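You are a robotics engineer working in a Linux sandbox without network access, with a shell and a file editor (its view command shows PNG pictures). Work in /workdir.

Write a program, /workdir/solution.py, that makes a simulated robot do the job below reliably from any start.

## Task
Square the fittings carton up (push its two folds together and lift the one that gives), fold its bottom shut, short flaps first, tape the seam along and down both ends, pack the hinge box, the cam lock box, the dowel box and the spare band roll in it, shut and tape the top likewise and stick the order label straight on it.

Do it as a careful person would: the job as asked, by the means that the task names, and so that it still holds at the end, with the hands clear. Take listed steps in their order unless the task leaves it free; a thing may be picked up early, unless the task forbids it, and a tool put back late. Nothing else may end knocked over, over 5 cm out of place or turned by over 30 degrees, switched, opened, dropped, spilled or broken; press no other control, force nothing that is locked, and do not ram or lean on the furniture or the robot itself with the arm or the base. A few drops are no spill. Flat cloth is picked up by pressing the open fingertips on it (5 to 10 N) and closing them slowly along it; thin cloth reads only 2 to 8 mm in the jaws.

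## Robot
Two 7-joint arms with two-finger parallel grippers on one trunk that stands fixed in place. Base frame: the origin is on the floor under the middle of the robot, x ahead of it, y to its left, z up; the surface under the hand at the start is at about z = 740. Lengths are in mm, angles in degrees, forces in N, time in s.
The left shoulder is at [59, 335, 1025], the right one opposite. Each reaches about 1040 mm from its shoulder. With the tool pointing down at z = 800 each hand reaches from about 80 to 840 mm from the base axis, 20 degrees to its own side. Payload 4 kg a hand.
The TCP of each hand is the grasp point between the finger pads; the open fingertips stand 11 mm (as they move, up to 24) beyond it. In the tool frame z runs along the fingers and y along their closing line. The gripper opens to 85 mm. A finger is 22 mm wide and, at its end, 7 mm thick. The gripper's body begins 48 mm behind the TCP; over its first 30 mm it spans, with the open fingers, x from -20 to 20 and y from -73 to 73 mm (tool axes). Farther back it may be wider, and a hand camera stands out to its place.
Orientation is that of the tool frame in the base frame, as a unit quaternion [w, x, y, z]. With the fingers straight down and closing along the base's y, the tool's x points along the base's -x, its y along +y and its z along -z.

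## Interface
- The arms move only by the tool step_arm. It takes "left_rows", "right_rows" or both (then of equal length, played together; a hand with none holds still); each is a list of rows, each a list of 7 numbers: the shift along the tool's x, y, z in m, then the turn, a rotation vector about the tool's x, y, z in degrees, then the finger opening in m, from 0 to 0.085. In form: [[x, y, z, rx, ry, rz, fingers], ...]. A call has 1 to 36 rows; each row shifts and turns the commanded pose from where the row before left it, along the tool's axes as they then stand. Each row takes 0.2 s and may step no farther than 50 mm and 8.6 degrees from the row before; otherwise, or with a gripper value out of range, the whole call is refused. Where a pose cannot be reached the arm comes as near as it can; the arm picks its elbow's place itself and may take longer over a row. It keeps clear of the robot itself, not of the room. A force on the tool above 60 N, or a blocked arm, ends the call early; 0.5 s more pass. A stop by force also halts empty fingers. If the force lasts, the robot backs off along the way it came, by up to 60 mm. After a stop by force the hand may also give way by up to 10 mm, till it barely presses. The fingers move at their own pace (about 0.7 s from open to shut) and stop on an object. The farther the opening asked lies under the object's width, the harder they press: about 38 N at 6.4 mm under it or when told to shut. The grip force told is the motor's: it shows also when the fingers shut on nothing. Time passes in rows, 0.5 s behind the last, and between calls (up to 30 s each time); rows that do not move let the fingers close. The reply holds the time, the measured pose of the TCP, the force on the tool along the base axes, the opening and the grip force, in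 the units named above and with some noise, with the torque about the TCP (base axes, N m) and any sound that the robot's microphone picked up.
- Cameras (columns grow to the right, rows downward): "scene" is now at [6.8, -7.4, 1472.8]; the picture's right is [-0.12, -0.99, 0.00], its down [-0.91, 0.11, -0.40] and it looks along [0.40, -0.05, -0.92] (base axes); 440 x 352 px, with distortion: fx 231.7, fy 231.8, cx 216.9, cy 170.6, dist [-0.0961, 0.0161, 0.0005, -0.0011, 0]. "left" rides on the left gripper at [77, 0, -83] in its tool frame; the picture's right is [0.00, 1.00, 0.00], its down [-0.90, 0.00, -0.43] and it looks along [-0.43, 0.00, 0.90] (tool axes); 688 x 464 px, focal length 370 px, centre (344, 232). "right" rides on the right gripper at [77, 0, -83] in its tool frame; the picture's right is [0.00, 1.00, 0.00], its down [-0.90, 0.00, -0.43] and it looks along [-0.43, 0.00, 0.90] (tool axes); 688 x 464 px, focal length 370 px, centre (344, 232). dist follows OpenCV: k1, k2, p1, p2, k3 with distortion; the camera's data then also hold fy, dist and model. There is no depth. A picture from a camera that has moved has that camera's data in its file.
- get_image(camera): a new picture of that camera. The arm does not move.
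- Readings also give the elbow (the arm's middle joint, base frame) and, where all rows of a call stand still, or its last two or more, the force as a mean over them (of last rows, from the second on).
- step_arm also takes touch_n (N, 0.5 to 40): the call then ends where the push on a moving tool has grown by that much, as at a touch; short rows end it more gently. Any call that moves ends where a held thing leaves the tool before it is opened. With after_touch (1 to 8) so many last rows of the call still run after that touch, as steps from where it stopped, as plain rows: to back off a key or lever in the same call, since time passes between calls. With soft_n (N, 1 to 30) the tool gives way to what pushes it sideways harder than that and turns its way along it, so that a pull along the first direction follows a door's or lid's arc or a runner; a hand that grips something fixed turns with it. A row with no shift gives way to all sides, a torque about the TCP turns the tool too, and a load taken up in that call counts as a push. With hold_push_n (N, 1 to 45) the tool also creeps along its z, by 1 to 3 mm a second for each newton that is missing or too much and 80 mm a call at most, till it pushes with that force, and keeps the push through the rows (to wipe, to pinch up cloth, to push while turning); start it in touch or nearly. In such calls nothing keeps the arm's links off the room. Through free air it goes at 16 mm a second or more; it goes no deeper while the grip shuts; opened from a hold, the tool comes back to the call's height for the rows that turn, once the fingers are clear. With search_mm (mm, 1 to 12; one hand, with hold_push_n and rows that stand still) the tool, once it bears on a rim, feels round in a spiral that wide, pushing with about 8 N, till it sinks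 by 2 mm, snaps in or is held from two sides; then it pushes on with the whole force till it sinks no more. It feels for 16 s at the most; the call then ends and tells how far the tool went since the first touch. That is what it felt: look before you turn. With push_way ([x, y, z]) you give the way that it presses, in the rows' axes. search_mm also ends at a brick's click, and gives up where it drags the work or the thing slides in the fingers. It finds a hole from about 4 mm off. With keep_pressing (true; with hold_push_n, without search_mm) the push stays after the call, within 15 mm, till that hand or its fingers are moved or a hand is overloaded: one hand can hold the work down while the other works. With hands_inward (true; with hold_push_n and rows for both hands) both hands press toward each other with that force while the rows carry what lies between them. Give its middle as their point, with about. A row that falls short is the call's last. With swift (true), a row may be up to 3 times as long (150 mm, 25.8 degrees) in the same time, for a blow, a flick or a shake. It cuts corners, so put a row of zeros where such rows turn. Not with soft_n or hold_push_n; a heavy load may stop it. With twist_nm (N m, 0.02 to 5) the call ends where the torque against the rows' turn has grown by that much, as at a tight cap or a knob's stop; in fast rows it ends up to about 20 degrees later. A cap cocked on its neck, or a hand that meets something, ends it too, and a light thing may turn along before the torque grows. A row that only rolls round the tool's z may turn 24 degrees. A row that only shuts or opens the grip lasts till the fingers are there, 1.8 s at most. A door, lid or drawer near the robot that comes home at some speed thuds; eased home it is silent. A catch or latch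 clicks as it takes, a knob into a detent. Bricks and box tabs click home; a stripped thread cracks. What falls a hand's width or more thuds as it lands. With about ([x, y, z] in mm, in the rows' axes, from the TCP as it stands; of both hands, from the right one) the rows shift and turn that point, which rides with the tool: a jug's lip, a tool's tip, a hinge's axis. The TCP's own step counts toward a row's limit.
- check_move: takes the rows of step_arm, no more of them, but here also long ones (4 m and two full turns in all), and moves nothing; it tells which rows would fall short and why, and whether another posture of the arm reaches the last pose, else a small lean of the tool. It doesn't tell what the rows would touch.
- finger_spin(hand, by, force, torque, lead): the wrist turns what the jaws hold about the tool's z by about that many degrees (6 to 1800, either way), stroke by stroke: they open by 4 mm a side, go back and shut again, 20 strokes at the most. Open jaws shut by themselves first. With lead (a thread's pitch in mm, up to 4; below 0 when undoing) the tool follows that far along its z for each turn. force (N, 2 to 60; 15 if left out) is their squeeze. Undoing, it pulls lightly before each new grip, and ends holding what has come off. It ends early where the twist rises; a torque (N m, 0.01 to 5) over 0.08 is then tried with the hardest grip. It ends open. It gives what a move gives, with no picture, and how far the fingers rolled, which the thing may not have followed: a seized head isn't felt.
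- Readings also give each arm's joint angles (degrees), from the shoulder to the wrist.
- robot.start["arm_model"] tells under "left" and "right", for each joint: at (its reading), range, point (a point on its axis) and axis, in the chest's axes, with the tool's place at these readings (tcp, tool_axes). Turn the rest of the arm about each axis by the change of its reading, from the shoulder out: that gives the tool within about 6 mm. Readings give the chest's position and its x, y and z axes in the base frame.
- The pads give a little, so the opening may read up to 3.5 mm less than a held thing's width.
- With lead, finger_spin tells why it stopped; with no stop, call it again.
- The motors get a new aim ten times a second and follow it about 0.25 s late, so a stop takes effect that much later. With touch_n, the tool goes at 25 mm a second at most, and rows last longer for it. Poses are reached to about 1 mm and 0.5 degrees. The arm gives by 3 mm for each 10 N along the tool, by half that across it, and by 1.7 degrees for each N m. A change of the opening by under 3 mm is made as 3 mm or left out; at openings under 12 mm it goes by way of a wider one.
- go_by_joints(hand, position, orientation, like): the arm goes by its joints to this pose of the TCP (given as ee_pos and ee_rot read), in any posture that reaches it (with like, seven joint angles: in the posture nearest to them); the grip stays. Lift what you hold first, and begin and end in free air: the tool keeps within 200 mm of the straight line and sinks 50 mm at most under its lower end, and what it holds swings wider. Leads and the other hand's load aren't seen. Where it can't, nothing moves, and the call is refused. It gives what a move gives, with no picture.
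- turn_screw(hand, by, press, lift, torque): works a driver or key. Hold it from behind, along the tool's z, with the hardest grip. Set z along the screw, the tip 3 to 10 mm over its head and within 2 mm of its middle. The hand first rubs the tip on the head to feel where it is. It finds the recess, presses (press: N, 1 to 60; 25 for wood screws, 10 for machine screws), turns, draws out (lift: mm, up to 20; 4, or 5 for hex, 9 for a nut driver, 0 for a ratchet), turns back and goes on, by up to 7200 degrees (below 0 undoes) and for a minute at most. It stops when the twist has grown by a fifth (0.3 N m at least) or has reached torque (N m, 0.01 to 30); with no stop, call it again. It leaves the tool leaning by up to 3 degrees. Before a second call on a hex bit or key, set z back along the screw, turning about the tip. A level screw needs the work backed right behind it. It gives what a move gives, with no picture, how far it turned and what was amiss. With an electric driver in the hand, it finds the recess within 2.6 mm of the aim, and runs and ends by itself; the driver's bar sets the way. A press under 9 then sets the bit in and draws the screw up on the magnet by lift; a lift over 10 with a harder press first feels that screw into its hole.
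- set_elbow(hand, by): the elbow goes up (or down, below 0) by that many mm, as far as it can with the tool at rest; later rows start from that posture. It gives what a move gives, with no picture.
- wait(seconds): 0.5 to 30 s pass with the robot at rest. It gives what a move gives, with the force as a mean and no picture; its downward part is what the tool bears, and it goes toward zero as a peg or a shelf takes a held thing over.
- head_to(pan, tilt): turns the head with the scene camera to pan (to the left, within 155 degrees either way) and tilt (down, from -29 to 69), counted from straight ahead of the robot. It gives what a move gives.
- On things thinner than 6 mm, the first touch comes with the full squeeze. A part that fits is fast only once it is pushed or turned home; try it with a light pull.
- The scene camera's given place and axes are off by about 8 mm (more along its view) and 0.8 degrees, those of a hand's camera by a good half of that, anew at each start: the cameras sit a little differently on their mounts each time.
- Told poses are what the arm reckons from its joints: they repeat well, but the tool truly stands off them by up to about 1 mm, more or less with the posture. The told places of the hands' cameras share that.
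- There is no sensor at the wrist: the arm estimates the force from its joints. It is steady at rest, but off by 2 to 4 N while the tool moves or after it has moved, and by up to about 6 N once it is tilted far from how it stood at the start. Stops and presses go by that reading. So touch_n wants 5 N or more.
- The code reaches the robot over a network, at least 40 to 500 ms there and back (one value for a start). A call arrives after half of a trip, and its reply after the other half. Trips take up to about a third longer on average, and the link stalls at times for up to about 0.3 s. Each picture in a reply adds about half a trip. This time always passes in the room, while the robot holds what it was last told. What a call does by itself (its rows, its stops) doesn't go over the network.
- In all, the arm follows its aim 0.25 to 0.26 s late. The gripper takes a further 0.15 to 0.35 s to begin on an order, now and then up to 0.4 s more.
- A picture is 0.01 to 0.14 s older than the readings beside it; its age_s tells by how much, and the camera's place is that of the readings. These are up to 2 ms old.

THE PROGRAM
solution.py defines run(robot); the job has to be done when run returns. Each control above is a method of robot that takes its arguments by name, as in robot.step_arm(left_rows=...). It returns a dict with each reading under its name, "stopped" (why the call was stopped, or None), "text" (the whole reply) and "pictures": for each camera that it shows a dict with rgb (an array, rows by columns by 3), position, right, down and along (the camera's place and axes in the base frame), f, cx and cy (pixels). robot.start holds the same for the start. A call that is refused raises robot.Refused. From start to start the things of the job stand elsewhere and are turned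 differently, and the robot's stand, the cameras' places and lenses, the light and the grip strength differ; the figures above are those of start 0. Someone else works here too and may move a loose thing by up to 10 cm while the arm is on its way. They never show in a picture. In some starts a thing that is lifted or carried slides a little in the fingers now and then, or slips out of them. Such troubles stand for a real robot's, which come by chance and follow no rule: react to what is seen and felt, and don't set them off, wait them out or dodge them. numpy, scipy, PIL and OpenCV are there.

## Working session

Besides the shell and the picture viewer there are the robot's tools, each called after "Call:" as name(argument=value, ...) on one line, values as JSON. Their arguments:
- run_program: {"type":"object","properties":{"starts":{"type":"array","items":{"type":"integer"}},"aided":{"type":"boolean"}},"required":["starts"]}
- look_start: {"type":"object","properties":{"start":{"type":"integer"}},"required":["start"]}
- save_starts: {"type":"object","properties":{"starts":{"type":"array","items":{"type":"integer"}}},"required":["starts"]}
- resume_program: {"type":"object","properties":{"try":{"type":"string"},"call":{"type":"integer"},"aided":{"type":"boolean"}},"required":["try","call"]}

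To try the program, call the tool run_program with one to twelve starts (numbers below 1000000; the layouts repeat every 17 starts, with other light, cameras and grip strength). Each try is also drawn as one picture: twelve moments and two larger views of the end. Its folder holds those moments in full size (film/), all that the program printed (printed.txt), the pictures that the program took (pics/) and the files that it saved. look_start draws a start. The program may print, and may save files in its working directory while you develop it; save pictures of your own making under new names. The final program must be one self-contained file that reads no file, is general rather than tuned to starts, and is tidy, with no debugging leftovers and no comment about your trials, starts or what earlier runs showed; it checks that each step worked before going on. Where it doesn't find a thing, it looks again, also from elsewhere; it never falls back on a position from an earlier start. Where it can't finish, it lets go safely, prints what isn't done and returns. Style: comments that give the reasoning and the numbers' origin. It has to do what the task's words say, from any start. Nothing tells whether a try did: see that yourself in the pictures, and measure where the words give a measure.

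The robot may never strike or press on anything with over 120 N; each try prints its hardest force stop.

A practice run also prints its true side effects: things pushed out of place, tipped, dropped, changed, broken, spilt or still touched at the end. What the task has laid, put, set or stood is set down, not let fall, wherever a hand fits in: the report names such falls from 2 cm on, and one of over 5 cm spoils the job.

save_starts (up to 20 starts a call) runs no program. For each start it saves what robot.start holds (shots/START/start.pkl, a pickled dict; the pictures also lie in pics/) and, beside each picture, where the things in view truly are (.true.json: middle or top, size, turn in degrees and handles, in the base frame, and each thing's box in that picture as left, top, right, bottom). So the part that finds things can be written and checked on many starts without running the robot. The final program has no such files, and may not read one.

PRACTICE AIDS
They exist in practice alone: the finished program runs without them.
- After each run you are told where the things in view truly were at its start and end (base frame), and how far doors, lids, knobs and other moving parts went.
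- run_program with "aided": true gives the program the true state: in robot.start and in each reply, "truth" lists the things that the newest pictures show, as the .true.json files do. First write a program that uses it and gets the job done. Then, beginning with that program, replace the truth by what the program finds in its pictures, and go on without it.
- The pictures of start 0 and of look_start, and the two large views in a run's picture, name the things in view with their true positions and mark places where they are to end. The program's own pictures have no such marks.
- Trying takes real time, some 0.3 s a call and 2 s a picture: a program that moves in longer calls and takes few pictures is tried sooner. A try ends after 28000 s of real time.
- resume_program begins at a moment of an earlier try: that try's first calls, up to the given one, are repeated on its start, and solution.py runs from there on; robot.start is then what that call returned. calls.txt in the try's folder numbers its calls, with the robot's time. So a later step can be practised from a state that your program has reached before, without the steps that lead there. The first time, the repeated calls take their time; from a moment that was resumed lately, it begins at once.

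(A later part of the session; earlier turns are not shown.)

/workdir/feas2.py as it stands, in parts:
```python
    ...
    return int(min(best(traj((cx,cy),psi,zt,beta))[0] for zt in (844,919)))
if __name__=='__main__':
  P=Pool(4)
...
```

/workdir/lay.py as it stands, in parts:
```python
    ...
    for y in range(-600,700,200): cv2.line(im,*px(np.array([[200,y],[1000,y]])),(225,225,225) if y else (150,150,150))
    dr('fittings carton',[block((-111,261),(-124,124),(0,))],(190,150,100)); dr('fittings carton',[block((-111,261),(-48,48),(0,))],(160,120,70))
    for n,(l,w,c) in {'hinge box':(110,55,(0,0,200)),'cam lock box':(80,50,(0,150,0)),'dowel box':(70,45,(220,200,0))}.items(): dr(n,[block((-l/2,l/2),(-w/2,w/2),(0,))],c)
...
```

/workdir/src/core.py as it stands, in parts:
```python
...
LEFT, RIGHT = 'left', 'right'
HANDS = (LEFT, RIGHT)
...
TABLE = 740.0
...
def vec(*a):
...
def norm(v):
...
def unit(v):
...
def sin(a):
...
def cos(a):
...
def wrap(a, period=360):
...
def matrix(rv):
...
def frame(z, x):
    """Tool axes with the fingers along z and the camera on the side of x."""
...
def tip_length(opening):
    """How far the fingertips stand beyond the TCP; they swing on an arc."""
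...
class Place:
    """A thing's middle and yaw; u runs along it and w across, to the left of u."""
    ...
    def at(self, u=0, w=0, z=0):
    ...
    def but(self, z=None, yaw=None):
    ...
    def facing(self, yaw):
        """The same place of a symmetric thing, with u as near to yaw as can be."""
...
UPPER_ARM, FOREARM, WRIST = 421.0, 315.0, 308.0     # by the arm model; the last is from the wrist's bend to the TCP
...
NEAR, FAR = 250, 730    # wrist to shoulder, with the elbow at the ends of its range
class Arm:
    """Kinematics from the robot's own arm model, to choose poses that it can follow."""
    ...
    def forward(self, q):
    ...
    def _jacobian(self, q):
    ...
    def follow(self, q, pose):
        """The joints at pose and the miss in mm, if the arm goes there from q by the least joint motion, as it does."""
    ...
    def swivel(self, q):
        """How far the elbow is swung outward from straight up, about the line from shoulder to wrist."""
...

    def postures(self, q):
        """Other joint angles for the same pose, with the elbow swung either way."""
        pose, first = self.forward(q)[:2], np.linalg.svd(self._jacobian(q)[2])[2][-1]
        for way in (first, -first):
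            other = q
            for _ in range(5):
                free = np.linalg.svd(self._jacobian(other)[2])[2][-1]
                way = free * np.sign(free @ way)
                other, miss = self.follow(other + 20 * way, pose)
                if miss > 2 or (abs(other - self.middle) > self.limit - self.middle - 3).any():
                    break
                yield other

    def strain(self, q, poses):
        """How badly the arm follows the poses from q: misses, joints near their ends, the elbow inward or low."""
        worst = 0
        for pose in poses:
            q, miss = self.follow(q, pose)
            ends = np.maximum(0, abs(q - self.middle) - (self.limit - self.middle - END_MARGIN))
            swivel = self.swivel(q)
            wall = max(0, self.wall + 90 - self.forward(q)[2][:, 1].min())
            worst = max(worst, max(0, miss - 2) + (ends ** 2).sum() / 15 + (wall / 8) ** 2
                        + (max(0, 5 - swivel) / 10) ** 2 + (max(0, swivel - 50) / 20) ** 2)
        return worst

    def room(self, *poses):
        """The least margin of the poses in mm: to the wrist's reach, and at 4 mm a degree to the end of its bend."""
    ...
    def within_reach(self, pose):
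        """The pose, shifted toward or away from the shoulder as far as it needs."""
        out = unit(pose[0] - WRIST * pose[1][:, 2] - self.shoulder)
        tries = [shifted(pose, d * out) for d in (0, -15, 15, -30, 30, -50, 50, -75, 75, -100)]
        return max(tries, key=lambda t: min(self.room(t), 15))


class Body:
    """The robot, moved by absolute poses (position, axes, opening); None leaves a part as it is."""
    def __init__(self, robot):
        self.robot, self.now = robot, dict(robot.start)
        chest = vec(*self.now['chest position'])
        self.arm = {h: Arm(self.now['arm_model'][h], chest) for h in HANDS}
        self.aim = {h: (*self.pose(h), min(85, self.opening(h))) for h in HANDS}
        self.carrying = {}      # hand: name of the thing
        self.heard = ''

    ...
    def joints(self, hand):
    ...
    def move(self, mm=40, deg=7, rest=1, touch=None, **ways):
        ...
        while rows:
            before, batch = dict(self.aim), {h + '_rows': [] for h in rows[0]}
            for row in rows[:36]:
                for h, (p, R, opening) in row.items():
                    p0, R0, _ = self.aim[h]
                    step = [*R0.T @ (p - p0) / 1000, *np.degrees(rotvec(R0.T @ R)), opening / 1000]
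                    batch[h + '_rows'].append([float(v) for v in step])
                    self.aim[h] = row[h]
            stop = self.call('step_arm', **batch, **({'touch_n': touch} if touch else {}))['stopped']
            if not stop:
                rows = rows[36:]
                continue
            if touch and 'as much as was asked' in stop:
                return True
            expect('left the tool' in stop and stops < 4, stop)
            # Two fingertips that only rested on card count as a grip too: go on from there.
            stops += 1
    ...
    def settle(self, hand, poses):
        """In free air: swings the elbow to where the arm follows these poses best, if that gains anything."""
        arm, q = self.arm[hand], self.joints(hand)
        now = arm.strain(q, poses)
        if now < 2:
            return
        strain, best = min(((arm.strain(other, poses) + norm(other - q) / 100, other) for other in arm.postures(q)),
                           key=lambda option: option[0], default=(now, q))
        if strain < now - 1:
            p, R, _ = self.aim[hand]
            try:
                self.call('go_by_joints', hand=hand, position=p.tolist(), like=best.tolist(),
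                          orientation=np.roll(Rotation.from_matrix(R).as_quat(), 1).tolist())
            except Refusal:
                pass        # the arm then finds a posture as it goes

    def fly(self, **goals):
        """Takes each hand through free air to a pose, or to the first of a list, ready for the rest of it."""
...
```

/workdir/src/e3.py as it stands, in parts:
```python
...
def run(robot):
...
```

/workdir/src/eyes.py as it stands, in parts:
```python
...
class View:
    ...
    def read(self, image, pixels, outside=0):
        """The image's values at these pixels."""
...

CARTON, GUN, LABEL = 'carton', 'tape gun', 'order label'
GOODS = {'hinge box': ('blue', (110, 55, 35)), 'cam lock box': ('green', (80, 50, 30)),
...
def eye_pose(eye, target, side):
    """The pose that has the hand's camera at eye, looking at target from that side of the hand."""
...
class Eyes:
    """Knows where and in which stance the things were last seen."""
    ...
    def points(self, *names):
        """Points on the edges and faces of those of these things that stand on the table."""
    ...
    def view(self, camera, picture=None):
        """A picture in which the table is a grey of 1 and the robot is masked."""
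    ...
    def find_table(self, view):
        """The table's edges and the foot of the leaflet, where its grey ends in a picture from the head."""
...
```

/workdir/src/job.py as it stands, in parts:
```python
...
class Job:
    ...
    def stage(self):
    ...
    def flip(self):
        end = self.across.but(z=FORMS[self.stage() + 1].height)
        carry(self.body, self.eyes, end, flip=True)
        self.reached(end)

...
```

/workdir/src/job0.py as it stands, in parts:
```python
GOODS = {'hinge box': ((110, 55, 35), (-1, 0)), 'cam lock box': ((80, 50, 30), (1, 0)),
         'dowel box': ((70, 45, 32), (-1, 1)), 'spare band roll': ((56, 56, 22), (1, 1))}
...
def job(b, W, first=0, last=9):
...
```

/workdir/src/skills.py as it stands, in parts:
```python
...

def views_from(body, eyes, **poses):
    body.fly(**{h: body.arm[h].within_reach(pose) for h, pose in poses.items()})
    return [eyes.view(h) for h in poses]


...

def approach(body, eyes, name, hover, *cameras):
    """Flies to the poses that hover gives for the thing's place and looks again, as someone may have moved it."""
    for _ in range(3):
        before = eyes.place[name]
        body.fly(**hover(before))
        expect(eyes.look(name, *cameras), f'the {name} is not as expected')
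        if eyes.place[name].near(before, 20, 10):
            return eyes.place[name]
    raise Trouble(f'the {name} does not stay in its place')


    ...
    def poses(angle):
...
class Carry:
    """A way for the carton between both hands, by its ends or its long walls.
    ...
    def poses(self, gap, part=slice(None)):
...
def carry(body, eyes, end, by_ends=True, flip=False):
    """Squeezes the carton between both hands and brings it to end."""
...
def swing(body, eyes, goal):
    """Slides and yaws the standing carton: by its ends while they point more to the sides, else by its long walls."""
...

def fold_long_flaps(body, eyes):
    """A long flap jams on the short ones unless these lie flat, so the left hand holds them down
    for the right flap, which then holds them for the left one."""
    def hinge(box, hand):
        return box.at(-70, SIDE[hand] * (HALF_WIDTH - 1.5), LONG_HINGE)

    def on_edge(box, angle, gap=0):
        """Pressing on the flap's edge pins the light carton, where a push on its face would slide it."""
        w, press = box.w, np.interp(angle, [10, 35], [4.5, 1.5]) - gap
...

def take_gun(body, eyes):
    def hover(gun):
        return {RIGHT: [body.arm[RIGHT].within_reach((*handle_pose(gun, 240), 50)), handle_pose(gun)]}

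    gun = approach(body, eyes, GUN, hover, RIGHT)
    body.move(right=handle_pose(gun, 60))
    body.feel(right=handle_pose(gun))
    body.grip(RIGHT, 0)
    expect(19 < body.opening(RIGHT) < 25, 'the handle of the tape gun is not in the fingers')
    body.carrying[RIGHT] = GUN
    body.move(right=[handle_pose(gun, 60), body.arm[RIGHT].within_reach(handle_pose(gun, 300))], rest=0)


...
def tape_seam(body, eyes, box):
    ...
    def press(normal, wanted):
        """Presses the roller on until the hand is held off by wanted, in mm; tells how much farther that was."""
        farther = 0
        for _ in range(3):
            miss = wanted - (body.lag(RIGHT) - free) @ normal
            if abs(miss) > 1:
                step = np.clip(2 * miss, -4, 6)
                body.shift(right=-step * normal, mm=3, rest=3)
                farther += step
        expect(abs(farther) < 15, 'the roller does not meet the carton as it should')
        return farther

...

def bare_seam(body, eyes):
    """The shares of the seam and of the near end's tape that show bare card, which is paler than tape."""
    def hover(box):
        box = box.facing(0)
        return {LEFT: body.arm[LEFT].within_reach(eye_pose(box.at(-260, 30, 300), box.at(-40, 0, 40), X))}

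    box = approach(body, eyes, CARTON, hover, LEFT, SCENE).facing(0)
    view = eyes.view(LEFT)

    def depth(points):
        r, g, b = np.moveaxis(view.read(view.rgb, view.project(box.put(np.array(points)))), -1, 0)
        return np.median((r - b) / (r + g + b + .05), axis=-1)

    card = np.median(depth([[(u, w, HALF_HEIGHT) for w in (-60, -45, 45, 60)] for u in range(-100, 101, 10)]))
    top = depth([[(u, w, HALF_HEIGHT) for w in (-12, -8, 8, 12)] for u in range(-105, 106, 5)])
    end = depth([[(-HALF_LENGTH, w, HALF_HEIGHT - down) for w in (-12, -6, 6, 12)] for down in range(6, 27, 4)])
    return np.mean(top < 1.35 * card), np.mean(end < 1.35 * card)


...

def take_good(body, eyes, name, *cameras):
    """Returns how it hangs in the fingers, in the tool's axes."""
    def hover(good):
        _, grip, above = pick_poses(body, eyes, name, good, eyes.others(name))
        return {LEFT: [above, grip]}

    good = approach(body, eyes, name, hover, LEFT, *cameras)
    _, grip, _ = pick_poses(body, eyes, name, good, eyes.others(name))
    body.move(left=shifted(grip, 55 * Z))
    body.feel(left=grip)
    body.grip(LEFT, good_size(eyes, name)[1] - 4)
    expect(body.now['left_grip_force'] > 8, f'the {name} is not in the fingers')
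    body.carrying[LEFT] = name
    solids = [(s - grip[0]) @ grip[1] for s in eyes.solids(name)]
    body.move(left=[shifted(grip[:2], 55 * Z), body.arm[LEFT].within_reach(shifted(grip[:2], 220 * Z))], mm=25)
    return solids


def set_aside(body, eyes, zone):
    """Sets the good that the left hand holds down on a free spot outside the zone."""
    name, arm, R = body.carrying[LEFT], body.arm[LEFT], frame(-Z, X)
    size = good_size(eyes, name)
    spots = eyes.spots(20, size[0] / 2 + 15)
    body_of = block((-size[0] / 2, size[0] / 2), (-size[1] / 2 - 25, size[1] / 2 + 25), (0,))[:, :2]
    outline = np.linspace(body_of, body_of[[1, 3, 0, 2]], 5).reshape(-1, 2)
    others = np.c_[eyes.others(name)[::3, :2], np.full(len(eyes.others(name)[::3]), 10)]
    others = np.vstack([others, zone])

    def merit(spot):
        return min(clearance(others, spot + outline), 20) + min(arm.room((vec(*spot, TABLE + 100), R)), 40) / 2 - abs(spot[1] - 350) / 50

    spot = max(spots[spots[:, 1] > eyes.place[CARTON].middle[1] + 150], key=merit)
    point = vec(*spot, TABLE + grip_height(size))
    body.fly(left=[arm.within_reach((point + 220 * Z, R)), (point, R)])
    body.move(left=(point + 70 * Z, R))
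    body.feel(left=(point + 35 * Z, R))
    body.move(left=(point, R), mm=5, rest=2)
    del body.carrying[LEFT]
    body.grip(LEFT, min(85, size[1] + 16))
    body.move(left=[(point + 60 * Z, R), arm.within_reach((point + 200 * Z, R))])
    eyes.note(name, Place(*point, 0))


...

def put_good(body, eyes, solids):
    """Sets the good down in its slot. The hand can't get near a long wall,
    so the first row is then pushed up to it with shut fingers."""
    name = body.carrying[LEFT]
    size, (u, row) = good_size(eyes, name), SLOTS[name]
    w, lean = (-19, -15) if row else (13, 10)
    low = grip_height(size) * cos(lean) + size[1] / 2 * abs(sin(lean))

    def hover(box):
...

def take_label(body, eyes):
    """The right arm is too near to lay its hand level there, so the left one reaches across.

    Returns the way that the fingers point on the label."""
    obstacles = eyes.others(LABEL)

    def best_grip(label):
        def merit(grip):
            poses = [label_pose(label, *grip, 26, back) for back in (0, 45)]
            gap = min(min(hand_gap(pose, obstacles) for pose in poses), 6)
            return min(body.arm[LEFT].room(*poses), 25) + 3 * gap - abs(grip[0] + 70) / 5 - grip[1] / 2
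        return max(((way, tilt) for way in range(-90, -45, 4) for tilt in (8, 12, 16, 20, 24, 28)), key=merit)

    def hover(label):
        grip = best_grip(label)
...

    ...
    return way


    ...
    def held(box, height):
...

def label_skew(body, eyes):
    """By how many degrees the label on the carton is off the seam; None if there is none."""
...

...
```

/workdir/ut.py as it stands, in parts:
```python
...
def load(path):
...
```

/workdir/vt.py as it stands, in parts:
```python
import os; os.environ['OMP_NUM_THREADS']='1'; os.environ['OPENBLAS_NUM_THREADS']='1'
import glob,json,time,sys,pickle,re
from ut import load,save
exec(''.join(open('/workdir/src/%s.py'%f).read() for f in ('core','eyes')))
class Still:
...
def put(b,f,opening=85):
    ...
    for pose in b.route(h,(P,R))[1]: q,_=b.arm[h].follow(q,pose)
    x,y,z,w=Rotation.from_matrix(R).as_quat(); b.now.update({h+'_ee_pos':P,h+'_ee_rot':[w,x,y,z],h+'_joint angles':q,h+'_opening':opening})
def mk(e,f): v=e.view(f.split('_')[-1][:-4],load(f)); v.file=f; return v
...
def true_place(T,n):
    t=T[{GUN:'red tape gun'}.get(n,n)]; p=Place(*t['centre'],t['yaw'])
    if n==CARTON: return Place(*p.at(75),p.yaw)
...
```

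```bash
cd /workdir && cat > fake.py <<'E'
import os,sys,json,pickle,time; os.environ['OMP_NUM_THREADS']='1'; os.environ['OPENBLAS_NUM_THREADS']='1'
SRC=[(f,open('/workdir/src/%s.py'%f).read()) for f in ('core','eyes','skills','job')]
for f,t in SRC: exec(compile(t,f,'exec'))
TAB=json.load(open('/workdir/tables.json'))
_expect=expect
def expect(good,what):
    if not good and any(k in what for k in ('room','sight')): print('   EXPECT',what)
def world(s):
    th={}
    for c in ['scene','right','left']:
        for t in json.load(open(f'/workdir/shots/{s}/pics/000_{c}.true.json'))['things']: th[t['name']]=t
    if s in (4,9): th['red tape gun']={'centre':{4:[711,-133,769],9:[663,-151,769]}[s],'yaw':{4:-5,9:-9}[s]}
    P=lambda n:Place(*th[n]['centre'],th[n]['yaw'])
    c=P('fittings carton'); g=P('red tape gun'); l=P('order label')
    return {CARTON:Place(*c.at(75),c.yaw),GUN:Place(*g.at(-42,-18.4),g.yaw),LABEL:l.but(yaw=l.yaw+90),**{n:P(n) for n in GOODS}}
def spheres(p,R,g,P,held):
    t=tip_length(g); s=[(x,y*(g/2+3.5),t-4,4) for x in(-7,7) for y in(-1,1)]
    s+=[(x,y*(32+g*.55),-22,7) for x in(-8,8) for y in(-1,1)]+[(x,y*(48+g*.18),-70,10) for x in(-10,10) for y in(-1,1)]
    s+=[(0,0,-115,38),(0,0,-150,42),(0,0,-200,44),(0,0,-255,44),(0,0,-308,48),(80,0,-98,17),(-41,0,-100,14),(68,25,-150,20),(68,-25,-150,20)]
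    if held==GUN: s+=[(80+30*cos(a),-27+30*sin(a),6,24) for a in range(0,360,60)]+[(183,32,8,13),(165,5,8,10),(-100,0,8,12),(-50,0,8,12)]
    s=np.array(s); c=p+s[:,:3]@R.T
    fa=np.array([P[5]+(P[3]-P[5])*f for f in(.25,.5,.75,1)])
    return np.vstack([c,fa]),np.r_[s[:,3],[48]*4]
class Fake:
    class Refused(Exception): pass
    def __init__(s,n):
        s.start=pickle.load(open(f'/workdir/shots/{n}/start.pkl','rb'))
        s.A={h:Arm(s.start['arm_model'][h],vec(*s.start['chest position'])) for h in HANDS}
        s.q={h:vec(*s.start[h+'_joint angles']) for h in HANDS}; s.g={h:85 for h in HANDS}
        s.c={h:s.A[h].forward(s.q[h])[:2] for h in HANDS}; s.bad={}; s.first={}; s.t=0; s.nj=0; s.n=0
        s.start.update(s.rep())
    def where(s):
        fr=sys._getframe(2); chain=[]
        while fr and fr.f_code.co_name!='run': chain.append((fr.f_code.co_name,fr.f_lineno)); fr=fr.f_back
        return chain
    def note(s,k,v,chain):
        c=[x for x in chain if x[0] not in('call','move','shift','grip','fly','feel','step_arm','approach','views_from')][0]
        k=s.first.setdefault((s.job.stage(),c[0],k[:7]),'%d.%s:%d %s'%(s.job.stage(),c[0][:9],c[1],k))
        if abs(v)>abs(s.bad.get(k,0)): s.bad[k]=int(v)
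    def rep(s):
        o={'stopped':None,'text':'heard: rip snap'}; s.n+=1
        for h in HANDS:
            p,R=s.c[h]; x,y,z,w=Rotation.from_matrix(R).as_quat()
            o.update({h+'_ee_pos':p,h+'_ee_rot':[w,x,y,z],h+'_joint angles':s.q[h],h+'_opening':s.g[h],h+'_grip_force':20*(s.g[h]<60 and h in s.job.body.carrying) if hasattr(s,'job') else 0})
        return o
    def wait(s,seconds): s.t+=seconds; return s.rep()
    def head_to(s,**k): return s.rep()
    def go_by_joints(s,hand,position,orientation,like): s.q[hand]=vec(*like); s.t+=2; s.nj+=1; return s.rep()
    def step_arm(s,touch_n=None,**kw):
        chain=s.where(); names=[c[0] for c in chain]; e=s.job.eyes; held=s.job.body.carrying
        flying='fly' in names or 'feel' in names and 'put_good' not in names and 'drag' not in names and 'fold_long_flaps' not in names
        n=len(next(iter(kw.values()))); s.t+=.2*n+.8
        ob={k:e.points(k) for k in e.place if k not in held.values() and (k!=CARTON or flying)}
        ob['leaf']=np.vstack([np.linspace(a,b,25) for a,b in zip(*[np.linspace(vec(x,y,TABLE),vec(x+95,y,TABLE+265),15) for x,y in e.leaflet])])
        if 'take_gun' in names or 'lay_gun' in names: ob.pop(GUN,None)
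        for k in range(n):
            for h in HANDS:
                if h+'_rows' not in kw: continue
                r=np.array(kw[h+'_rows'][k]); p,R=s.c[h]
                assert norm(r[:3])<=.05 and norm(r[3:6])<=8.6
                s.c[h]=(p+R@r[:3]*1000,R@matrix(np.radians(r[3:6]))); s.g[h]=r[6]*1000
            if k%2 and k<n-1: continue
            S={}
            for h in HANDS:
                if h+'_rows' in kw:
                    s.q[h],er=s.A[h].follow(s.q[h],s.c[h])
                    if er>8: s.note(h[0]+' miss q'+''.join(str(i+1) for i in np.where(abs(s.q[h]-s.A[h].middle)>s.A[h].limit-s.A[h].middle-1)[0]),er,chain)
                p,R,P,_=s.A[h].forward(s.q[h]); S[h]=c,r=spheres(p,R,s.g[h],P,held.get(h))
                if h+'_rows' not in kw: continue
                if (c[:,2]-r).min()<TABLE-3 and held.get(h)!=GUN: s.note(h[0]+' table',(c[:,2]-r).min()-TABLE,chain)
                if (c[:,1]-r).min()<e.right-145+10: s.note(h[0]+' wall',(c[:,1]-r).min()-e.right+145,chain)
                for n_,pts in ob.items():
                    if n_ in GOODS and ('take_good' in names) and norm(e.place[n_].middle[:2]-p[:2])<20 or n_==LABEL and 'take_label' in names and h==LEFT: continue
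                    d=(cdist(c,pts)-r[:,None]).min()
                    if d<2: s.note(h[0]+' '+n_[:5],d-.99 if d<0 else d+1,chain)
            d=(cdist(S[LEFT][0],S[RIGHT][0])-S[LEFT][1][:,None]-S[RIGHT][1]).min()
            if d<8: s.note('hands',d-.99 if d<0 else d+1,chain)
        return s.rep()
def one(n):
    W=world(n); f=Fake(n); t0=time.process_time(); out=[]
    def table(e,v): e.front,e.right,e.left,e.leaflet=TAB[n]; e.body.arm[RIGHT].wall=e.right-145
    def see(e,name,views):
        if name not in e.place: e.note(name,W[name])
        return True
    Eyes.view=lambda e,c:None; Eyes.find_table=table; Eyes.see=see; Eyes.calibrate=lambda e,v:True; Eyes.slide=lambda *a:np.zeros(3)
    g=globals(); g['bare_seam']=lambda b,e:(b.fly(left=b.arm[LEFT].within_reach(eye_pose(e.place[CARTON].facing(0).at(-260,30,300),e.place[CARTON].facing(0).at(-40,0,40),X))),(0,0))[1]; g['label_skew']=lambda *a:0; g['print']=lambda *a:out.append(' '.join(a)) if 'packed' not in a[0] else 0
    Body.lag=lambda b,h:np.zeros(3)
    for k in ('drag','set_aside'):
        def w(b,e,x,k=k,fn=g.setdefault('_'+k,g[k])):
            if k=='drag': out.append('D(%d,%d,%d)'%(*(x.middle-e.place[CARTON].middle)[:2],x.yaw-e.place[CARTON].yaw)); fn(b,e,x)
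            else: nm=b.carrying[LEFT]; fn(b,e,x); out.append('%s(%d,%d)'%(nm[:3],*e.place[nm].middle[:2]))
        g[k]=w
    f.job=j=Job(f); j.run()
    return '%d a(%d,%d) s(%d,%d|%d) %s t%d j%d n%d cpu%d :: '%(n,*j.across.middle[:2],*j.spot.middle[:2],j.spot.yaw,' '.join(out),f.t,f.nj,f.n,time.process_time()-t0)+'; '.join('%s %d'%kv for kv in f.bad.items())
# the fake has no contact, so pressing on is left out
SRC_SK=dict(SRC)['skills'].replace('if abs(miss) > 1:','if False:'); exec(compile(SRC_SK,'skills','exec'))
if __name__=='__main__':
    from multiprocessing import Pool
    for r in Pool(2).imap(one,[int(a) for a in sys.argv[1:]] or range(17)): print(r[:int(os.environ.get('W',700))],flush=True)
E
cat > t5.py <<'E'
from vt import *
EDGE=[279,375,428,325,455,337,409,419,375,435,371,419,309,409,363,415,315]
LEAF=[733,825,845,778,915,778,872,825,825,890,805,880,740,805,833,853,783]
K={0:(282,-704,[724,-247,745,183]),1:(386,-492,[792,-99,835,331]),12:(334,-648,[758,-251,758,179]),13:(438,-592,[885,-95,799,335]),15:(434,-688,[914,-293,871,137]),4:(482,-496,[961,-5,939,425]),8:(386,-644,[844,-287,823,143]),9:(438,-488,[899,-3,856,427])}
T=[]
for n in range(17):
    if n in K: f,r,l=K[n]; T.append([f,r,r+1200,[l[:2],l[2:]]]); continue
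    b=Body(Still(n)); e=Eyes(b)
    try:
        e.find_table(e.view(SCENE,b.now['pictures']['scene'])); r=int(e.right); print(n,e.front,EDGE[n],e.right,e.left,np.int32(e.leaflet).ravel(),LEAF[n])
    except Trouble as t: print(n,t); r=-600
    T.append([EDGE[n]+10,r,r+1200,[[LEAF[n]+10,r+400],[LEAF[n]+10,r+830]]])
json.dump(T,open('tables.json','w'))
E
python3 t5.py; time python3 fake.py 10 1
```

```text
2 438 428 -544 644 [889 -55 824 375] 845
3 338 325 -652 560 [787 -59 765 371] 778
5 350 337 -644 540 [778 -87 778 343] 778
6 426 409 -552 620 [870  31 891 461] 872
7 438 419 -576 616 [837 -81 858 349] 825
10 382 371 -576 540 [ 800 -101  822  329] 805
11 434 419 -576 600 [860 -61 903 369] 880
14 378 363 -592 596 [ 858 -109  837  321] 833
16 330 315 -572 628 [ 801 -105  758  325] 783
10 a(637,40) s(565,140|-25)  t979 j31 n307 cpu10 :: 3.fold_long:274 r miss q5 8; 4.tape_seam:400 r miss q5 74; 7.put_good:540 l miss q1 213; 7.take_good:476 l miss q1 174; 7.fold_shor:242 l miss q1 152; 10.<lambda>:86 l miss q4 93; 10.take_labe:591 l miss q4 29
1 a(618,180) s(594,180|-15) cam(446,408) D(0,0,-47) t999 j24 n319 cpu9 :: 0.square_up:108 r tape  -4; 1.carry:197 r tape  -6; 3.carry:197 l carto 2; 8.carry:197 l carto -1; 10.<lambda>:86 l miss q4 62; 10.take_labe:591 l miss q4 19
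real	0m11.209s
user	0m20.522s
sys	0m0.289s
```

```bash
cd /workdir && python3 - <<'E'
s=open('fake.py').read()
s=s.replace("        return s.rep()\ndef one(n):","""        if os.environ.get('V') and str(s.job.stage()) in os.environ['V'].split(','):
            for h in os.environ.get('H','left').split():
                if h+'_rows' in kw: sys.stdout.write('%s %s %s room %d sw %d\\n'%([x for x in chain if x[0] not in('call','move','step_arm')][:3],np.int32(s.c[h][0]),np.int32(s.q[h]),s.A[h].room(s.c[h]),s.A[h].swivel(s.q[h])))
        return s.rep()
def one(n):""")
open('fake.py','w').write(s)
E
python3 -c "
import pickle;m=pickle.load(open('/workdir/shots/0/start.pkl','rb'))['arm_model'];print(m['left']['range'],m['right']['range'])"; V=7 python3 fake.py 10 | sed "s/[()',]//g" | cut -c1-150 | awk 'NR>3' | head -60
```

```text
[[-175.0, 175.0], [-126.0, 126.0], [-175.0, 175.0], [2.0, 145.0], [-175.0, 175.0], [-117.0, 117.0], [-175.0, 175.0]] [[-175.0, 175.0], [-126.0, 126.0], [-175.0, 175.0], [2.0, 145.0], [-175.0, 175.0], [-117.0, 117.0], [-175.0, 175.0]]
[grip 345 take_good 480 pack 203] [520 476 775] [122 -66 109 100  68  68 -48] room 211 sw 60
[take_good 484 pack 203] [520 476 994] [120 -50  95  84  49  89 -36] room 144 sw 60
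[fly 386 approach 32 put_good 540] [636  87 986] [175 -64  93  46  68 104  41] room 49 sw 77
[put_good 543 pack 203] [637  87 971] [175 -65  93  48  69 103  40] room 55 sw 77
[feel 338 put_good 545 pack 203] [650  87 823] [172 -75  97  73  82  82  24] room 133 sw 75
[put_good 546 pack 203] [650  87 799] [172 -77  98  74  84  80  23] room 137 sw 75
[put_good 549 pack 203] [650  87 785] [172 -78  99  75  85  79  23] room 138 sw 75
[grip 345 put_good 551 pack 203] [650  87 785] [172 -78  99  75  85  79  23] room 138 sw 75
[put_good 552 pack 203] [650  87 818] [172 -75  97  73  82  82  24] room 134 sw 75
[put_good 555 pack 203] [612  87 814] [175 -81  95  43  68 104  44] room 40 sw 82
[put_good 556 pack 203] [637  87 786] [174 -80  96  64  79  88  31] room 101 sw 80
[put_good 559 pack 203] [637  87 836] [175 -76  94  61  76  92  32] room 94 sw 80
[put_good 560 pack 203] [637  87 976] [175 -66  91  48  70 104  40] room 53 sw 79
[fly 386 approach 32 take_good 476] [710 223 953] [ 172  -65  108   37   60   99 -107] room 32 sw 64
[take_good 478 pack 203] [756 216 825] [ 175  -77  111   29   64   90 -103] room 18 sw 66
[feel 338 take_good 479 pack 203] [756 216 770] [ 174  -81  111   32   67   86 -105] room 24 sw 67
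[grip 345 take_good 480 pack 203] [756 216 770] [ 174  -81  111   32   67   86 -105] room 24 sw 67
[take_good 484 pack 203] [711 223 971] [ 173  -64  106   33   62  102 -105] room 25 sw 67
[fly 386 approach 32 put_good 540] [625  -7 980] [ 175  -64   98   42   65  103 -144] room 21 sw 73
[put_good 543 pack 203] [636 -14 971] [ 175  -65   97   40   68  103 -143] room 11 sw 75
[feel 338 put_good 545 pack 203] [649 -14 818] [ 175  -78   95   62   86   86 -157] room 85 sw 80
[put_good 546 pack 203] [649 -14 794] [ 175  -81   93   63   90   86 -158] room 88 sw 82
[put_good 549 pack 203] [649 -14 780] [ 175  -83   93   64   91   86 -159] room 90 sw 84
[grip 345 put_good 551 pack 203] [649 -14 780] [ 175  -83   92   64   92   86 -159] room 90 sw 84
[put_good 552 pack 203] [649 -14 818] [ 175  -80   91   62   89   88 -157] room 85 sw 84
[put_good 555 pack 203] [612 -14 814] [ 175  -83   90   34   73  106 -140] room -2 sw 88
[put_good 556 pack 203] [637 -14 786] [ 175  -83   93   53   82   91 -150] room 54 sw 84
[put_good 559 pack 203] [637 -14 836] [ 175  -78   92   51   80   95 -149] room 47 sw 84
[put_good 560 pack 203] [637 -14 976] [ 175  -67   91   39   73  106 -143] room 10 sw 81
[fly 386 approach 32 take_good 476] [703 436 971] [ 159  -55  146   36   26   92 -175] room 33 sw 27
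[take_good 478 pack 203] [703 437 827] [151 -65 131  53  44  76  -9] room 72 sw 43
[feel 338 take_good 479 pack 203] [703 437 772] [151 -68 133  56  46  70 -10] room 79 sw 42
[grip 345 take_good 480 pack 203] [703 437 772] [151 -68 133  56  46  70 -10] room 79 sw 42
[take_good 484 pack 203] [703 437 992] [156 -58 129  33  41  98  -1] room 26 sw 44
[fly 386 approach 32 put_good 540] [637  90 986] [175 -64  92  46  69 104  41] room 50 sw 78
[put_good 543 pack 203] [637  90 971] [175 -65  93  49  69 103  40] room 56 sw 78
[feel 338 put_good 545 pack 203] [618  90 821] [175 -81  94  44  69 103  43] room 43 sw 82
[put_good 546 pack 203] [618  90 797] [175 -83  94  45  71 102  43] room 46 sw 84
[put_good 549 pack 203] [618  90 783] [175 -84  93  45  72 101  42] room 48 sw 84
[grip 345 put_good 551 pack 203] [618  90 783] [175 -84  93  45  72 101  42] room 48 sw 85
[put_good 552 pack 203] [618  90 818] [175 -81  92  44  71 104  43] room 44 sw 84
[put_good 559 pack 203] [637  90 836] [174 -77  93  62  77  93  32] room 95 sw 81
[put_good 560 pack 203] [637  90 976] [175 -66  90  48  71 104  40] room 54 sw 80
[fly 386 approach 32 take_good 476] [425 279 967] [136 -60  71 108  56  96  18] room 173 sw 81
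[take_good 478 pack 203] [425 279 823] [139 -51 107 120  61  59  23] room 110 sw 51
[feel 338 take_good 479 pack 203] [425 279 768] [143 -57 114 122  70  53  17] room 99 sw 50
[grip 345 take_good 480 pack 203] [425 279 768] [143 -57 114 122  70  53  17] room 99 sw 50
[take_good 484 pack 203] [425 278 987] [129 -39  88 106  39  78  38] room 164 sw 50
[fly 386 approach 32 put_good 540] [625  -2 980] [ 175  -63  101   43   63  101 -143] room 23 sw 70
[put_good 543 pack 203] [636  -9 971] [ 175  -65   99   40   66  102 -142] room 14 sw 73
[feel 338 put_good 545 pack 203] [617  -9 818] [ 175  -82   93   36   71  104 -139] room 2 sw 85
[put_good 546 pack 203] [617  -9 794] [ 175  -84   93   37   71  102 -140] room 5 sw 85
[put_good 549 pack 203] [617  -9 780] [ 175  -85   94   37   72  101 -140] room 6 sw 85
[grip 345 put_good 551 pack 203] [617  -9 780] [ 175  -85   93   37   72  101 -140] room 6 sw 85
[put_good 552 pack 203] [617  -9 818] [ 175  -82   93   36   71  104 -139] room 2 sw 84
[put_good 559 pack 203] [636  -9 836] [ 175  -77   94   52   77   93 -149] room 50 sw 81
[put_good 560 pack 203] [636 -10 976] [ 175  -67   92   40   73  105 -143] room 12 sw 80
[fly 386 approach 32 fold_short_flaps 242] [ 637  205 1011] [ 155  -66   79   59   62  100 -133] room 88 sw 89
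[feel 338 fold_short_flaps 243 short_flaps 162] [637 188 911] [ 154  -67   95   70   56   82 -133] room 124 sw 73
[fold_short_flaps 244 short_flaps 162 pack 204] [637 108 829] [ 162  -73  101   72   61   73 -140] room 129 sw 72
```

```bash
cd /workdir && python3 - <<'E'
s=open('src/core.py').read()
s=s.replace('''        pose, first = self.forward(q)[:2], np.linalg.svd(self._jacobian(q)[2])[2][-1]
''','''        if q[1] < 0:    # the shoulder has gone over: the same posture with its first joint half a turn back
            q = wrap(q * (1, -1, 1, 1, 1, 1, 1) + (180, 0, 180, 0, 0, 0, 0))
            yield q
        pose, first = self.forward(q)[:2], np.linalg.svd(self._jacobian(q)[2])[2][-1]
''')
s=s.replace('''        """How badly the arm follows the poses from q: misses, joints near their ends, the elbow inward or low."""''','''        """How badly the arm follows the poses from q: misses, joints near their ends, the elbow near the wall,
        inward or low, and the upper arm so upright that the shoulder may go over."""''')
s=s.replace("(max(0, swivel - 50) / 20) ** 2)","(max(0, swivel - 50) / 20) ** 2\n                        + (np.clip(16 - q[1], 0, 22) / 3.5) ** 2)")
open('src/core.py','w').write(s)
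E
time W=560 python3 fake.py
```

```text
0 a(514,-20) s(466,-80|20) hin(622,356) t994 j29 n318 cpu10 :: 3.fold_long:274 l miss q5 21; 5.carry:203 l miss q4 103; 8.carry:203 r miss q4 23; 10.stick_lab:621 l miss q45 245; 10.stick_lab:629 l table -65; 10.stick_lab:638 hands -9; 10.park:8 l miss q46 166
1 a(618,180) s(594,180|-15) cam(446,408) D(0,0,-47) t1038 j28 n326 cpu10 :: 0.square_up:108 r tape  -4; 1.carry:197 r tape  -6; 3.carry:197 l carto 2; 5.carry:200 l miss q7 306; 8.carry:197 l carto -1; 10.<lambda>:89 l miss q4 62; 10.take_labe:591 l miss q4 18
2 a(634,140) s(610,160|-15) hin(718,576) t987 j24 n312 cpu9 :: 3.carry:197 l carto -1; 8.carry:197 l carto 2; 10.<lambda>:89 l miss q4 34
3 a(603,40) s(507,-20|15) D(15,0,15) t1001 j34 n319 cpu11 :: 1.carry:200 r miss q46 99; 6.carry:200 l miss q7 285; 7.take_good:476 l miss q7 171; 10.stick_lab:621 l miss q5 438; 10.park:8 l miss q4567 1148
4 a(642,100) s(630,120|-15) dow(682,424) t977 j19 n307 cpu8 :: 3.carry:197 l carto -2
5 a(603,100) s(567,100|-25)  t976 j30 n306 cpu9 :: 6.carry:197 l cam l -3; 7.take_good:479 l carto 2; 10.<lambda>:89 l miss q4 31; 10.let_go:228 l miss q57 25; 10.park:8 l miss q57 22
6 a(639,120) s(567,160|-25) cam(719,408) D(-30,15,-5) t1023 j26 n322 cpu9 :: 3.carry:197 l carto 2; 4.tape_seam:400 r miss q5 74; 5.carry:200 l miss q 82; 10.<lambda>:89 l miss q4 84; 10.take_labe:591 l miss q4 29
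7 a(649,100) s(613,160|-15) dow(589,544) D(75,0,0) t1017 j29 n325 cpu9 :: 3.carry:197 l carto 2; 5.lay_gun:353 r miss q7 16; 10.<lambda>:89 l miss q4 33
8 a(642,80) s(606,80|-25) hin(466,356) cam(686,356) D(60,15,-8) t1070 j30 n339 cpu10 :: 0.park:8 r wall -12; 3.carry:195 l carto 2; 4.tape_seam:401 r miss q5 22; 4.tape_seam:412 l miss q46 61; 5.<lambda>:89 l miss q3 214; 5.carry:195 l miss q13 197
9 a(634,140) s(610,160|-15)  t972 j28 n305 cpu9 :: 3.carry:197 l carto -1; 8.carry:197 l carto 2; 10.<lambda>:89 l miss q4 35; 10.take_labe:594 l miss q5 15
10 a(637,40) s(565,140|-25)  t980 j34 n310 cpu9 :: 0.park:8 r wall 9; 4.tape_seam:400 r miss q5 74; 10.<lambda>:89 l miss q4 65; 10.take_labe:591 l miss q4 12
11 a(637,100) s(613,140|-20) dow(489,344) t988 j20 n309 cpu9 :: 3.carry:197 l carto -3; 4.tape_seam:403 r miss q5 9; 5.<lambda>:89 l miss q3 141; 5.carry:195 l miss q3 65; 6.carry:200 r miss q 23; 10.<lambda>:89 l miss q4 22
12 a(578,0) s(506,-60|15)  t947 j24 n299 cpu9 :: 5.<lambda>:89 l miss q7 55; 10.stick_lab:621 l miss q4 254; 10.park:8 l miss q4 193
13 a(622,120) s(622,120|-20) D(-45,15,-5) t979 j22 n306 cpu9 :: 3.carry:197 l carto -3; 4.tape_seam:412 l miss q6 11; 5.lay_gun:353 r miss q7 26; 5.<lambda>:89 l miss q3 195; 5.carry:200 l miss q7 291
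14 a(641,60) s(617,100|-10) D(-15,-15,-6) t981 j20 n305 cpu9 :: 0.park:8 r wall 8; 3.carry:195 l carto 2; 5.<lambda>:89 l miss q7 223; 5.carry:195 l miss q7 641; 5.carry:197 l carto -6; 10.take_labe:594 l tape  -1
15 a(630,20) s(654,20|-15) dow(694,352) t991 j24 n313 cpu9 :: 1.carry:200 l miss q46 180; 3.carry:195 l carto 2; 7.put_good:555 l miss q46 112; 8.carry:197 l carto 2
16 a(605,80) s(569,100|-25)  t980 j34 n310 cpu10 :: 1.carry:197 r miss q4 458; 1.carry:198 l miss q4 21; 1.carry:202 r table -46; 10.<lambda>:89 l miss q4 29
real	1m27.415s
user	2m43.744s
sys	0m1.862s
```

```bash
cd /workdir && cat > fv.sh <<'E'
#!/bin/bash
# fv.sh layout stage hand [head]
V=$2 H=$3 W=1 python3 fake.py $1 | sed "s/[()',]//g; s/  */ /g; s/approach [0-9]* //" | cut -c1-130 | sed -n "${4:-1,12}p"
E
chmod +x fv.sh; echo L10; ./fv.sh 10 10 left 1,8; echo L12;  ./fv.sh 12 10 left 7,12; echo L14; ./fv.sh 14 5 left 1,6; echo L16; ./fv.sh 16 1 right 1,6; echo L15; ./fv.sh 15 1 left 1,6; echo L10; ./fv.sh 10 4 right 6,22
python3 - <<'E'
from vt import *
b=Body(Still(0))
for h in HANDS:
    p,R,P,A=b.arm[h].forward(np.zeros(7)); print(np.round(P),np.round(A,2).tolist(),p.round(),R.round(2).tolist())
E
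```

```text
L10
[fly 391 <lambda> 89 check_tape 185] [ 400 210 1057] [ -65 32 -132 145 102 62 -145] room -69 sw 44
[fly 391 take_label 591] [ 544 -330 972] [ 29 53 -36 84 165 16 -46] room 181 sw 29
[take_label 593 label 210] [ 544 -330 902] [ 16 79 -72 84 147 34 6] room 186 sw 70
[feel 343 take_label 594 label 210] [ 564 -366 824] [ 21 88 -71 73 155 30 6] room 141 sw 73
[grip 350 take_label 595 label 210] [ 564 -366 824] [ 21 88 -71 73 155 30 6] room 141 sw 73
[shift 347 take_label 597 label 210] [ 544 -366 849] [ 21 86 -72 77 153 34 5] room 156 sw 73
[shift 347 take_label 598 label 210] [ 504 -366 969] [ 22 71 -73 82 137 37 8] room 178 sw 66
[fly 391 stick_label 621] [561 224 952] [-55 79 -69 88 167 -56 17] room 208 sw 67
L12
L14
1
L16
1
L15
[fly 391 carry 195] [ 519 166 1002] [-44 30 -63 105 -2 37 -97] room 178 sw 31
[feel 343 carry 197 flip 157] [516 139 829] [ 0 48 -10 142 23 -62 -101] room -11 sw 9
[feel 343 carry 197 flip 157] [516 138 824] [ 0 50 -9 142 23 -65 -100] room -12 sw 9
[carry 198 flip 157] [517 109 824] [ 5 50 -11 141 17 -64 -100] room -5 sw 10
[carry 200 flip 157] [636 144 870] [ 9 90 -65 2 25 117 -113] room -15 sw 79
[carry 202 flip 157] [636 173 870] [ -3 85 -65 22 23 111 -117] room -15 sw 66
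L10
[[  60.  330.  897.]
 [  60.  335. 1025.]
 [  60.  342. 1235.]
 [  60.  335. 1446.]
 [  60.  329. 1654.]
 [  60.  329. 1760.]
 [  60.  329. 1928.]] [[0.0, 0.0, -1.0], [-0.0, 1.0, 0.0], [0.0, 0.0, 1.0], [-0.0, 1.0, -0.0], [0.0, -0.0, 1.0], [-0.0, 1.0, -0.0], [0.0, 0.0, 1.0]] [  60.  329. 2070.] [[-1.0, 0.0, 0.0], [-0.0, -1.0, 0.0], [0.0, 0.0, 1.0]]
[[  60. -330.  897.]
 [  60. -335. 1025.]
 [  60. -342. 1235.]
 [  60. -335. 1446.]
 [  60. -329. 1654.]
 [  60. -329. 1760.]
 [  60. -329. 1928.]] [[0.0, 0.0, 1.0], [0.0, 1.0, 0.0], [-0.0, 0.0, -1.0], [-0.0, 1.0, -0.0], [-0.0, -0.0, -1.0], [-0.0, 1.0, -0.0], [-0.0, -0.0, -1.0]] [  60. -329. 2070.] [[-1.0, -0.0, 0.0], [0.0, -1.0, 0.0], [0.0, 0.0, 1.0]]
```

```bash
cd /workdir && python3 - <<'E'
s=open('src/core.py').read()
a=s.index('    def postures('); b=s.index('    def strain(')
s=s[:a]+'''    def postures(self, pose, bend=1):
        """Joint angles for a pose with the elbow swung out by various angles, and the wrist bent that way (1 or -1).

        They are worked out for an arm without its small offsets, which stands straight up at zero, and then refined."""
        out = pose[0] - WRIST * pose[1][:, 2] - self.shoulder
        line, d = unit(out), np.clip(norm(out), NEAR, FAR)
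        up = unit(Z - line * line[2])
        along = (d * d + UPPER_ARM ** 2 - FOREARM ** 2) / (2 * d)
        _, upright, _, axes = self.forward(np.zeros(7))
        for swivel in (0, 15, 28, 40, 52, 65, 80):
            aside = cos(swivel) * up + sin(swivel) * np.cross(up, line) * np.sign(self.shoulder[1])
            elbow = along * line + math.sqrt(UPPER_ARM ** 2 - along ** 2) * aside
            upper, fore = frame(elbow, line), frame(d * line - elbow, -elbow)
            a, b, c = Rotation.from_matrix(fore.T @ pose[1] @ upright.T).as_euler('ZYZ', True)
            q = vec(*Rotation.from_matrix(upper).as_euler('ZYZ', True), math.degrees(math.acos(upper[:, 2] @ fore[:, 2])),
                    a + 90 - 90 * bend, bend * b, c + 90 - 90 * bend)
            q, miss = self.follow(wrap(q) * np.sign(axes.sum(1)), pose)
            if miss < 2 and (abs(q - self.middle) < self.limit - self.middle - 3).all():
                yield q

    def least_strain(self, poses):
        return min((self.strain(q, poses) for bend in (1, -1) for q in list(self.postures(poses[0], bend))[1::2]), default=999)

'''+s[b:]
a=s.index("        strain, best = min(((arm.strain(other"); b=s.index("        if strain < now - 1:")
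s=s[:a]+'''        # A change of the wrist's bend swings the tool aside, and a long roll swings what it holds.
        bends = (1, -1) if abs(q[5]) < 20 else (np.sign(q[5]),)
        others = [other for bend in bends for other in arm.postures(self.pose(hand), bend)
                  if abs(other - q)[4] < 200 and (hand not in self.carrying or abs(other - q).max() < 100)]
        strain, best = min(((arm.strain(other, poses) + norm(other - q) / 100, other) for other in others),
                           key=lambda option: option[0], default=(now, q))
'''+s[b:]
s=s.replace("for d in (0, -15, 15, -30, 30, -50, 50, -75, 75, -100)]","for d in (0, -15, 15, -30, 30, -50, 50, -75, 75, -100, 100, -130)]")
open('src/core.py','w').write(s)
s=open('src/skills.py').read()
s=s.replace("eye_pose(box.at(-260, 30, 300), box.at(-40, 0, 40), X))}","eye_pose(box.at(-210, 20, 270), box.at(-90, 0, 40), box.w))}")
open('src/skills.py','w').write(s)
s=open('src/job.py').read()
s=s.replace("""        end = self.across.but(z=FORMS[self.stage() + 1].height)
        carry(self.body, self.eyes, end, flip=True)
""","""        body, eyes, start = self.body, self.eyes, self.eyes.place[CARTON]
        end = self.across.but(z=FORMS[self.stage() + 1].height)
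        if Carry(body, start, end, True, True).margin < 15:
            swing(body, eyes, self.across)
        carry(body, eyes, end, flip=True)
""")
open('src/job.py','w').write(s)
s=open('fake.py').read()
s=s.replace("box.at(-260,30,300)","XX").replace(".at(-260,30,300),e.place[CARTON].facing(0).at(-40,0,40),X)",".at(-210,20,270),e.place[CARTON].facing(0).at(-90,0,40),e.place[CARTON].facing(0).w)")
s=s.replace("s.A[h].swivel(s.q[h])))\n","s.A[h].swivel(s.q[h]))); sys.stdout.flush()\n")
open('fake.py','w').write(s)
E
python3 - <<'E'
from vt import *
b=Body(Still(0))
for h in HANDS:
    print(b.joints(h)); print(np.array(list(b.arm[h].postures(b.pose(h)))).round()[:3])
E
time W=460 python3 fake.py
```

```text
[-14.   17.9 -31.8  82.9   9.4  81.9 162.2]
[[  9.  15.   0.  84.  -0.  81. 171.]
 [-19.  19. -39.  83.  12.  82. 160.]
 [-31.  25. -61.  82.  22.  85. 150.]]
[ -9.6  17.8 -45.3  86.7  12.8  80.7 143.6]
[[ 24.  13.   0.  88.  -0.  79. 156.]
 [ -8.  17. -43.  87.  12.  81. 144.]
 [-20.  24. -66.  86.  22.  84. 134.]]
0 a(514,-20) s(466,-80|20) hin(622,356) t1005 j26 n320 cpu8 :: 10.stick_lab:621 l miss q5 358; 10.park:8 l miss q4567 1252
1 a(618,180) s(594,180|-15) cam(446,408) D(0,0,-47) t1028 j22 n325 cpu8 :: 0.square_up:108 r tape  -4; 1.carry:197 l dowel -4; 3.carry:197 l carto 2; 8.carry:197 l carto -1
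2 a(634,140) s(610,160|-15) hin(718,576) t979 j20 n308 cpu7 :: 3.carry:197 l carto -1; 8.carry:197 l carto 2; 10.take_labe:591 l miss q7 20
3 a(603,40) s(507,-20|15) D(15,0,15) t993 j27 n316 cpu8 :: 4.hold_shut:325 l miss q5 30; 5.<lambda>:89 l miss q5 66; 6.carry:200 r miss q7 232; 10.stick_lab:621 l miss q5 438; 10.park:8 l miss q4567 1072
4 a(642,100) s(630,120|-15) dow(682,424) t977 j18 n306 cpu7 :: 3.carry:197 l carto -2
5 a(603,100) s(567,100|-25)  t975 j23 n305 cpu7 :: 1.carry:197 l cam l -5; 6.carry:197 l cam l -3; 7.take_good:479 l carto 2; 10.let_go:231 l miss q57 25; 10.park:8 l miss q57 22
6 a(639,120) s(567,160|-25) cam(719,408) D(-30,15,-5) t1011 j28 n322 cpu8 :: 3.carry:197 l carto 2
7 a(649,100) s(613,160|-15) dow(589,544) D(75,0,0) t1010 j23 n319 cpu7 :: 3.carry:197 l carto 2; 5.lay_gun:353 r miss q7 15
8 a(642,80) s(606,80|-25) hin(466,356) cam(686,356) D(60,15,-8) t1052 j20 n334 cpu7 :: 1.carry:197 l dowel -4; 3.carry:195 l carto 2; 4.tape_seam:412 l miss q46 62
9 a(634,140) s(610,160|-15)  t962 j24 n300 cpu7 :: 3.carry:197 l carto -1; 8.carry:197 l carto 2
10 a(637,40) s(565,140|-25)  t973 j23 n305 cpu7 :: 9.tape_seam:410 r miss q5 27
11 a(637,100) s(613,140|-20) dow(489,344) t976 j19 n306 cpu7 :: 3.carry:197 l carto -3; 8.carry:200 r miss q 149
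12 a(578,0) s(506,-60|15)  t954 j14 n296 cpu7 :: 4.hold_shut:325 l miss q5 21; 5.<lambda>:89 l miss q5 38; 10.stick_lab:621 l miss q45 207; 10.stick_lab:623 l table -5; 10.park:8 l miss q4 123
13 a(622,120) s(622,120|-20) D(-45,15,-5) t968 j22 n304 cpu7 :: 3.carry:197 l carto -3; 4.tape_seam:412 l miss q6 11
14 a(641,60) s(617,100|-10) D(-15,-15,-6) t985 j14 n305 cpu7 :: 3.carry:195 l carto 2; 10.take_labe:594 l tape  -1
15 a(630,20) s(654,20|-15) dow(694,352) t1017 j19 n316 cpu7 :: 3.carry:197 l carto -2; 5.carry:197 r carto 1; 7.put_good:555 l miss q46 113; 8.carry:197 l carto 2; 10.stick_lab:621 l miss q5 12
16 a(605,80) s(569,100|-25)  t979 j26 n308 cpu7 :: 
real	1m9.258s
user	2m10.583s
sys	0m1.190s
```

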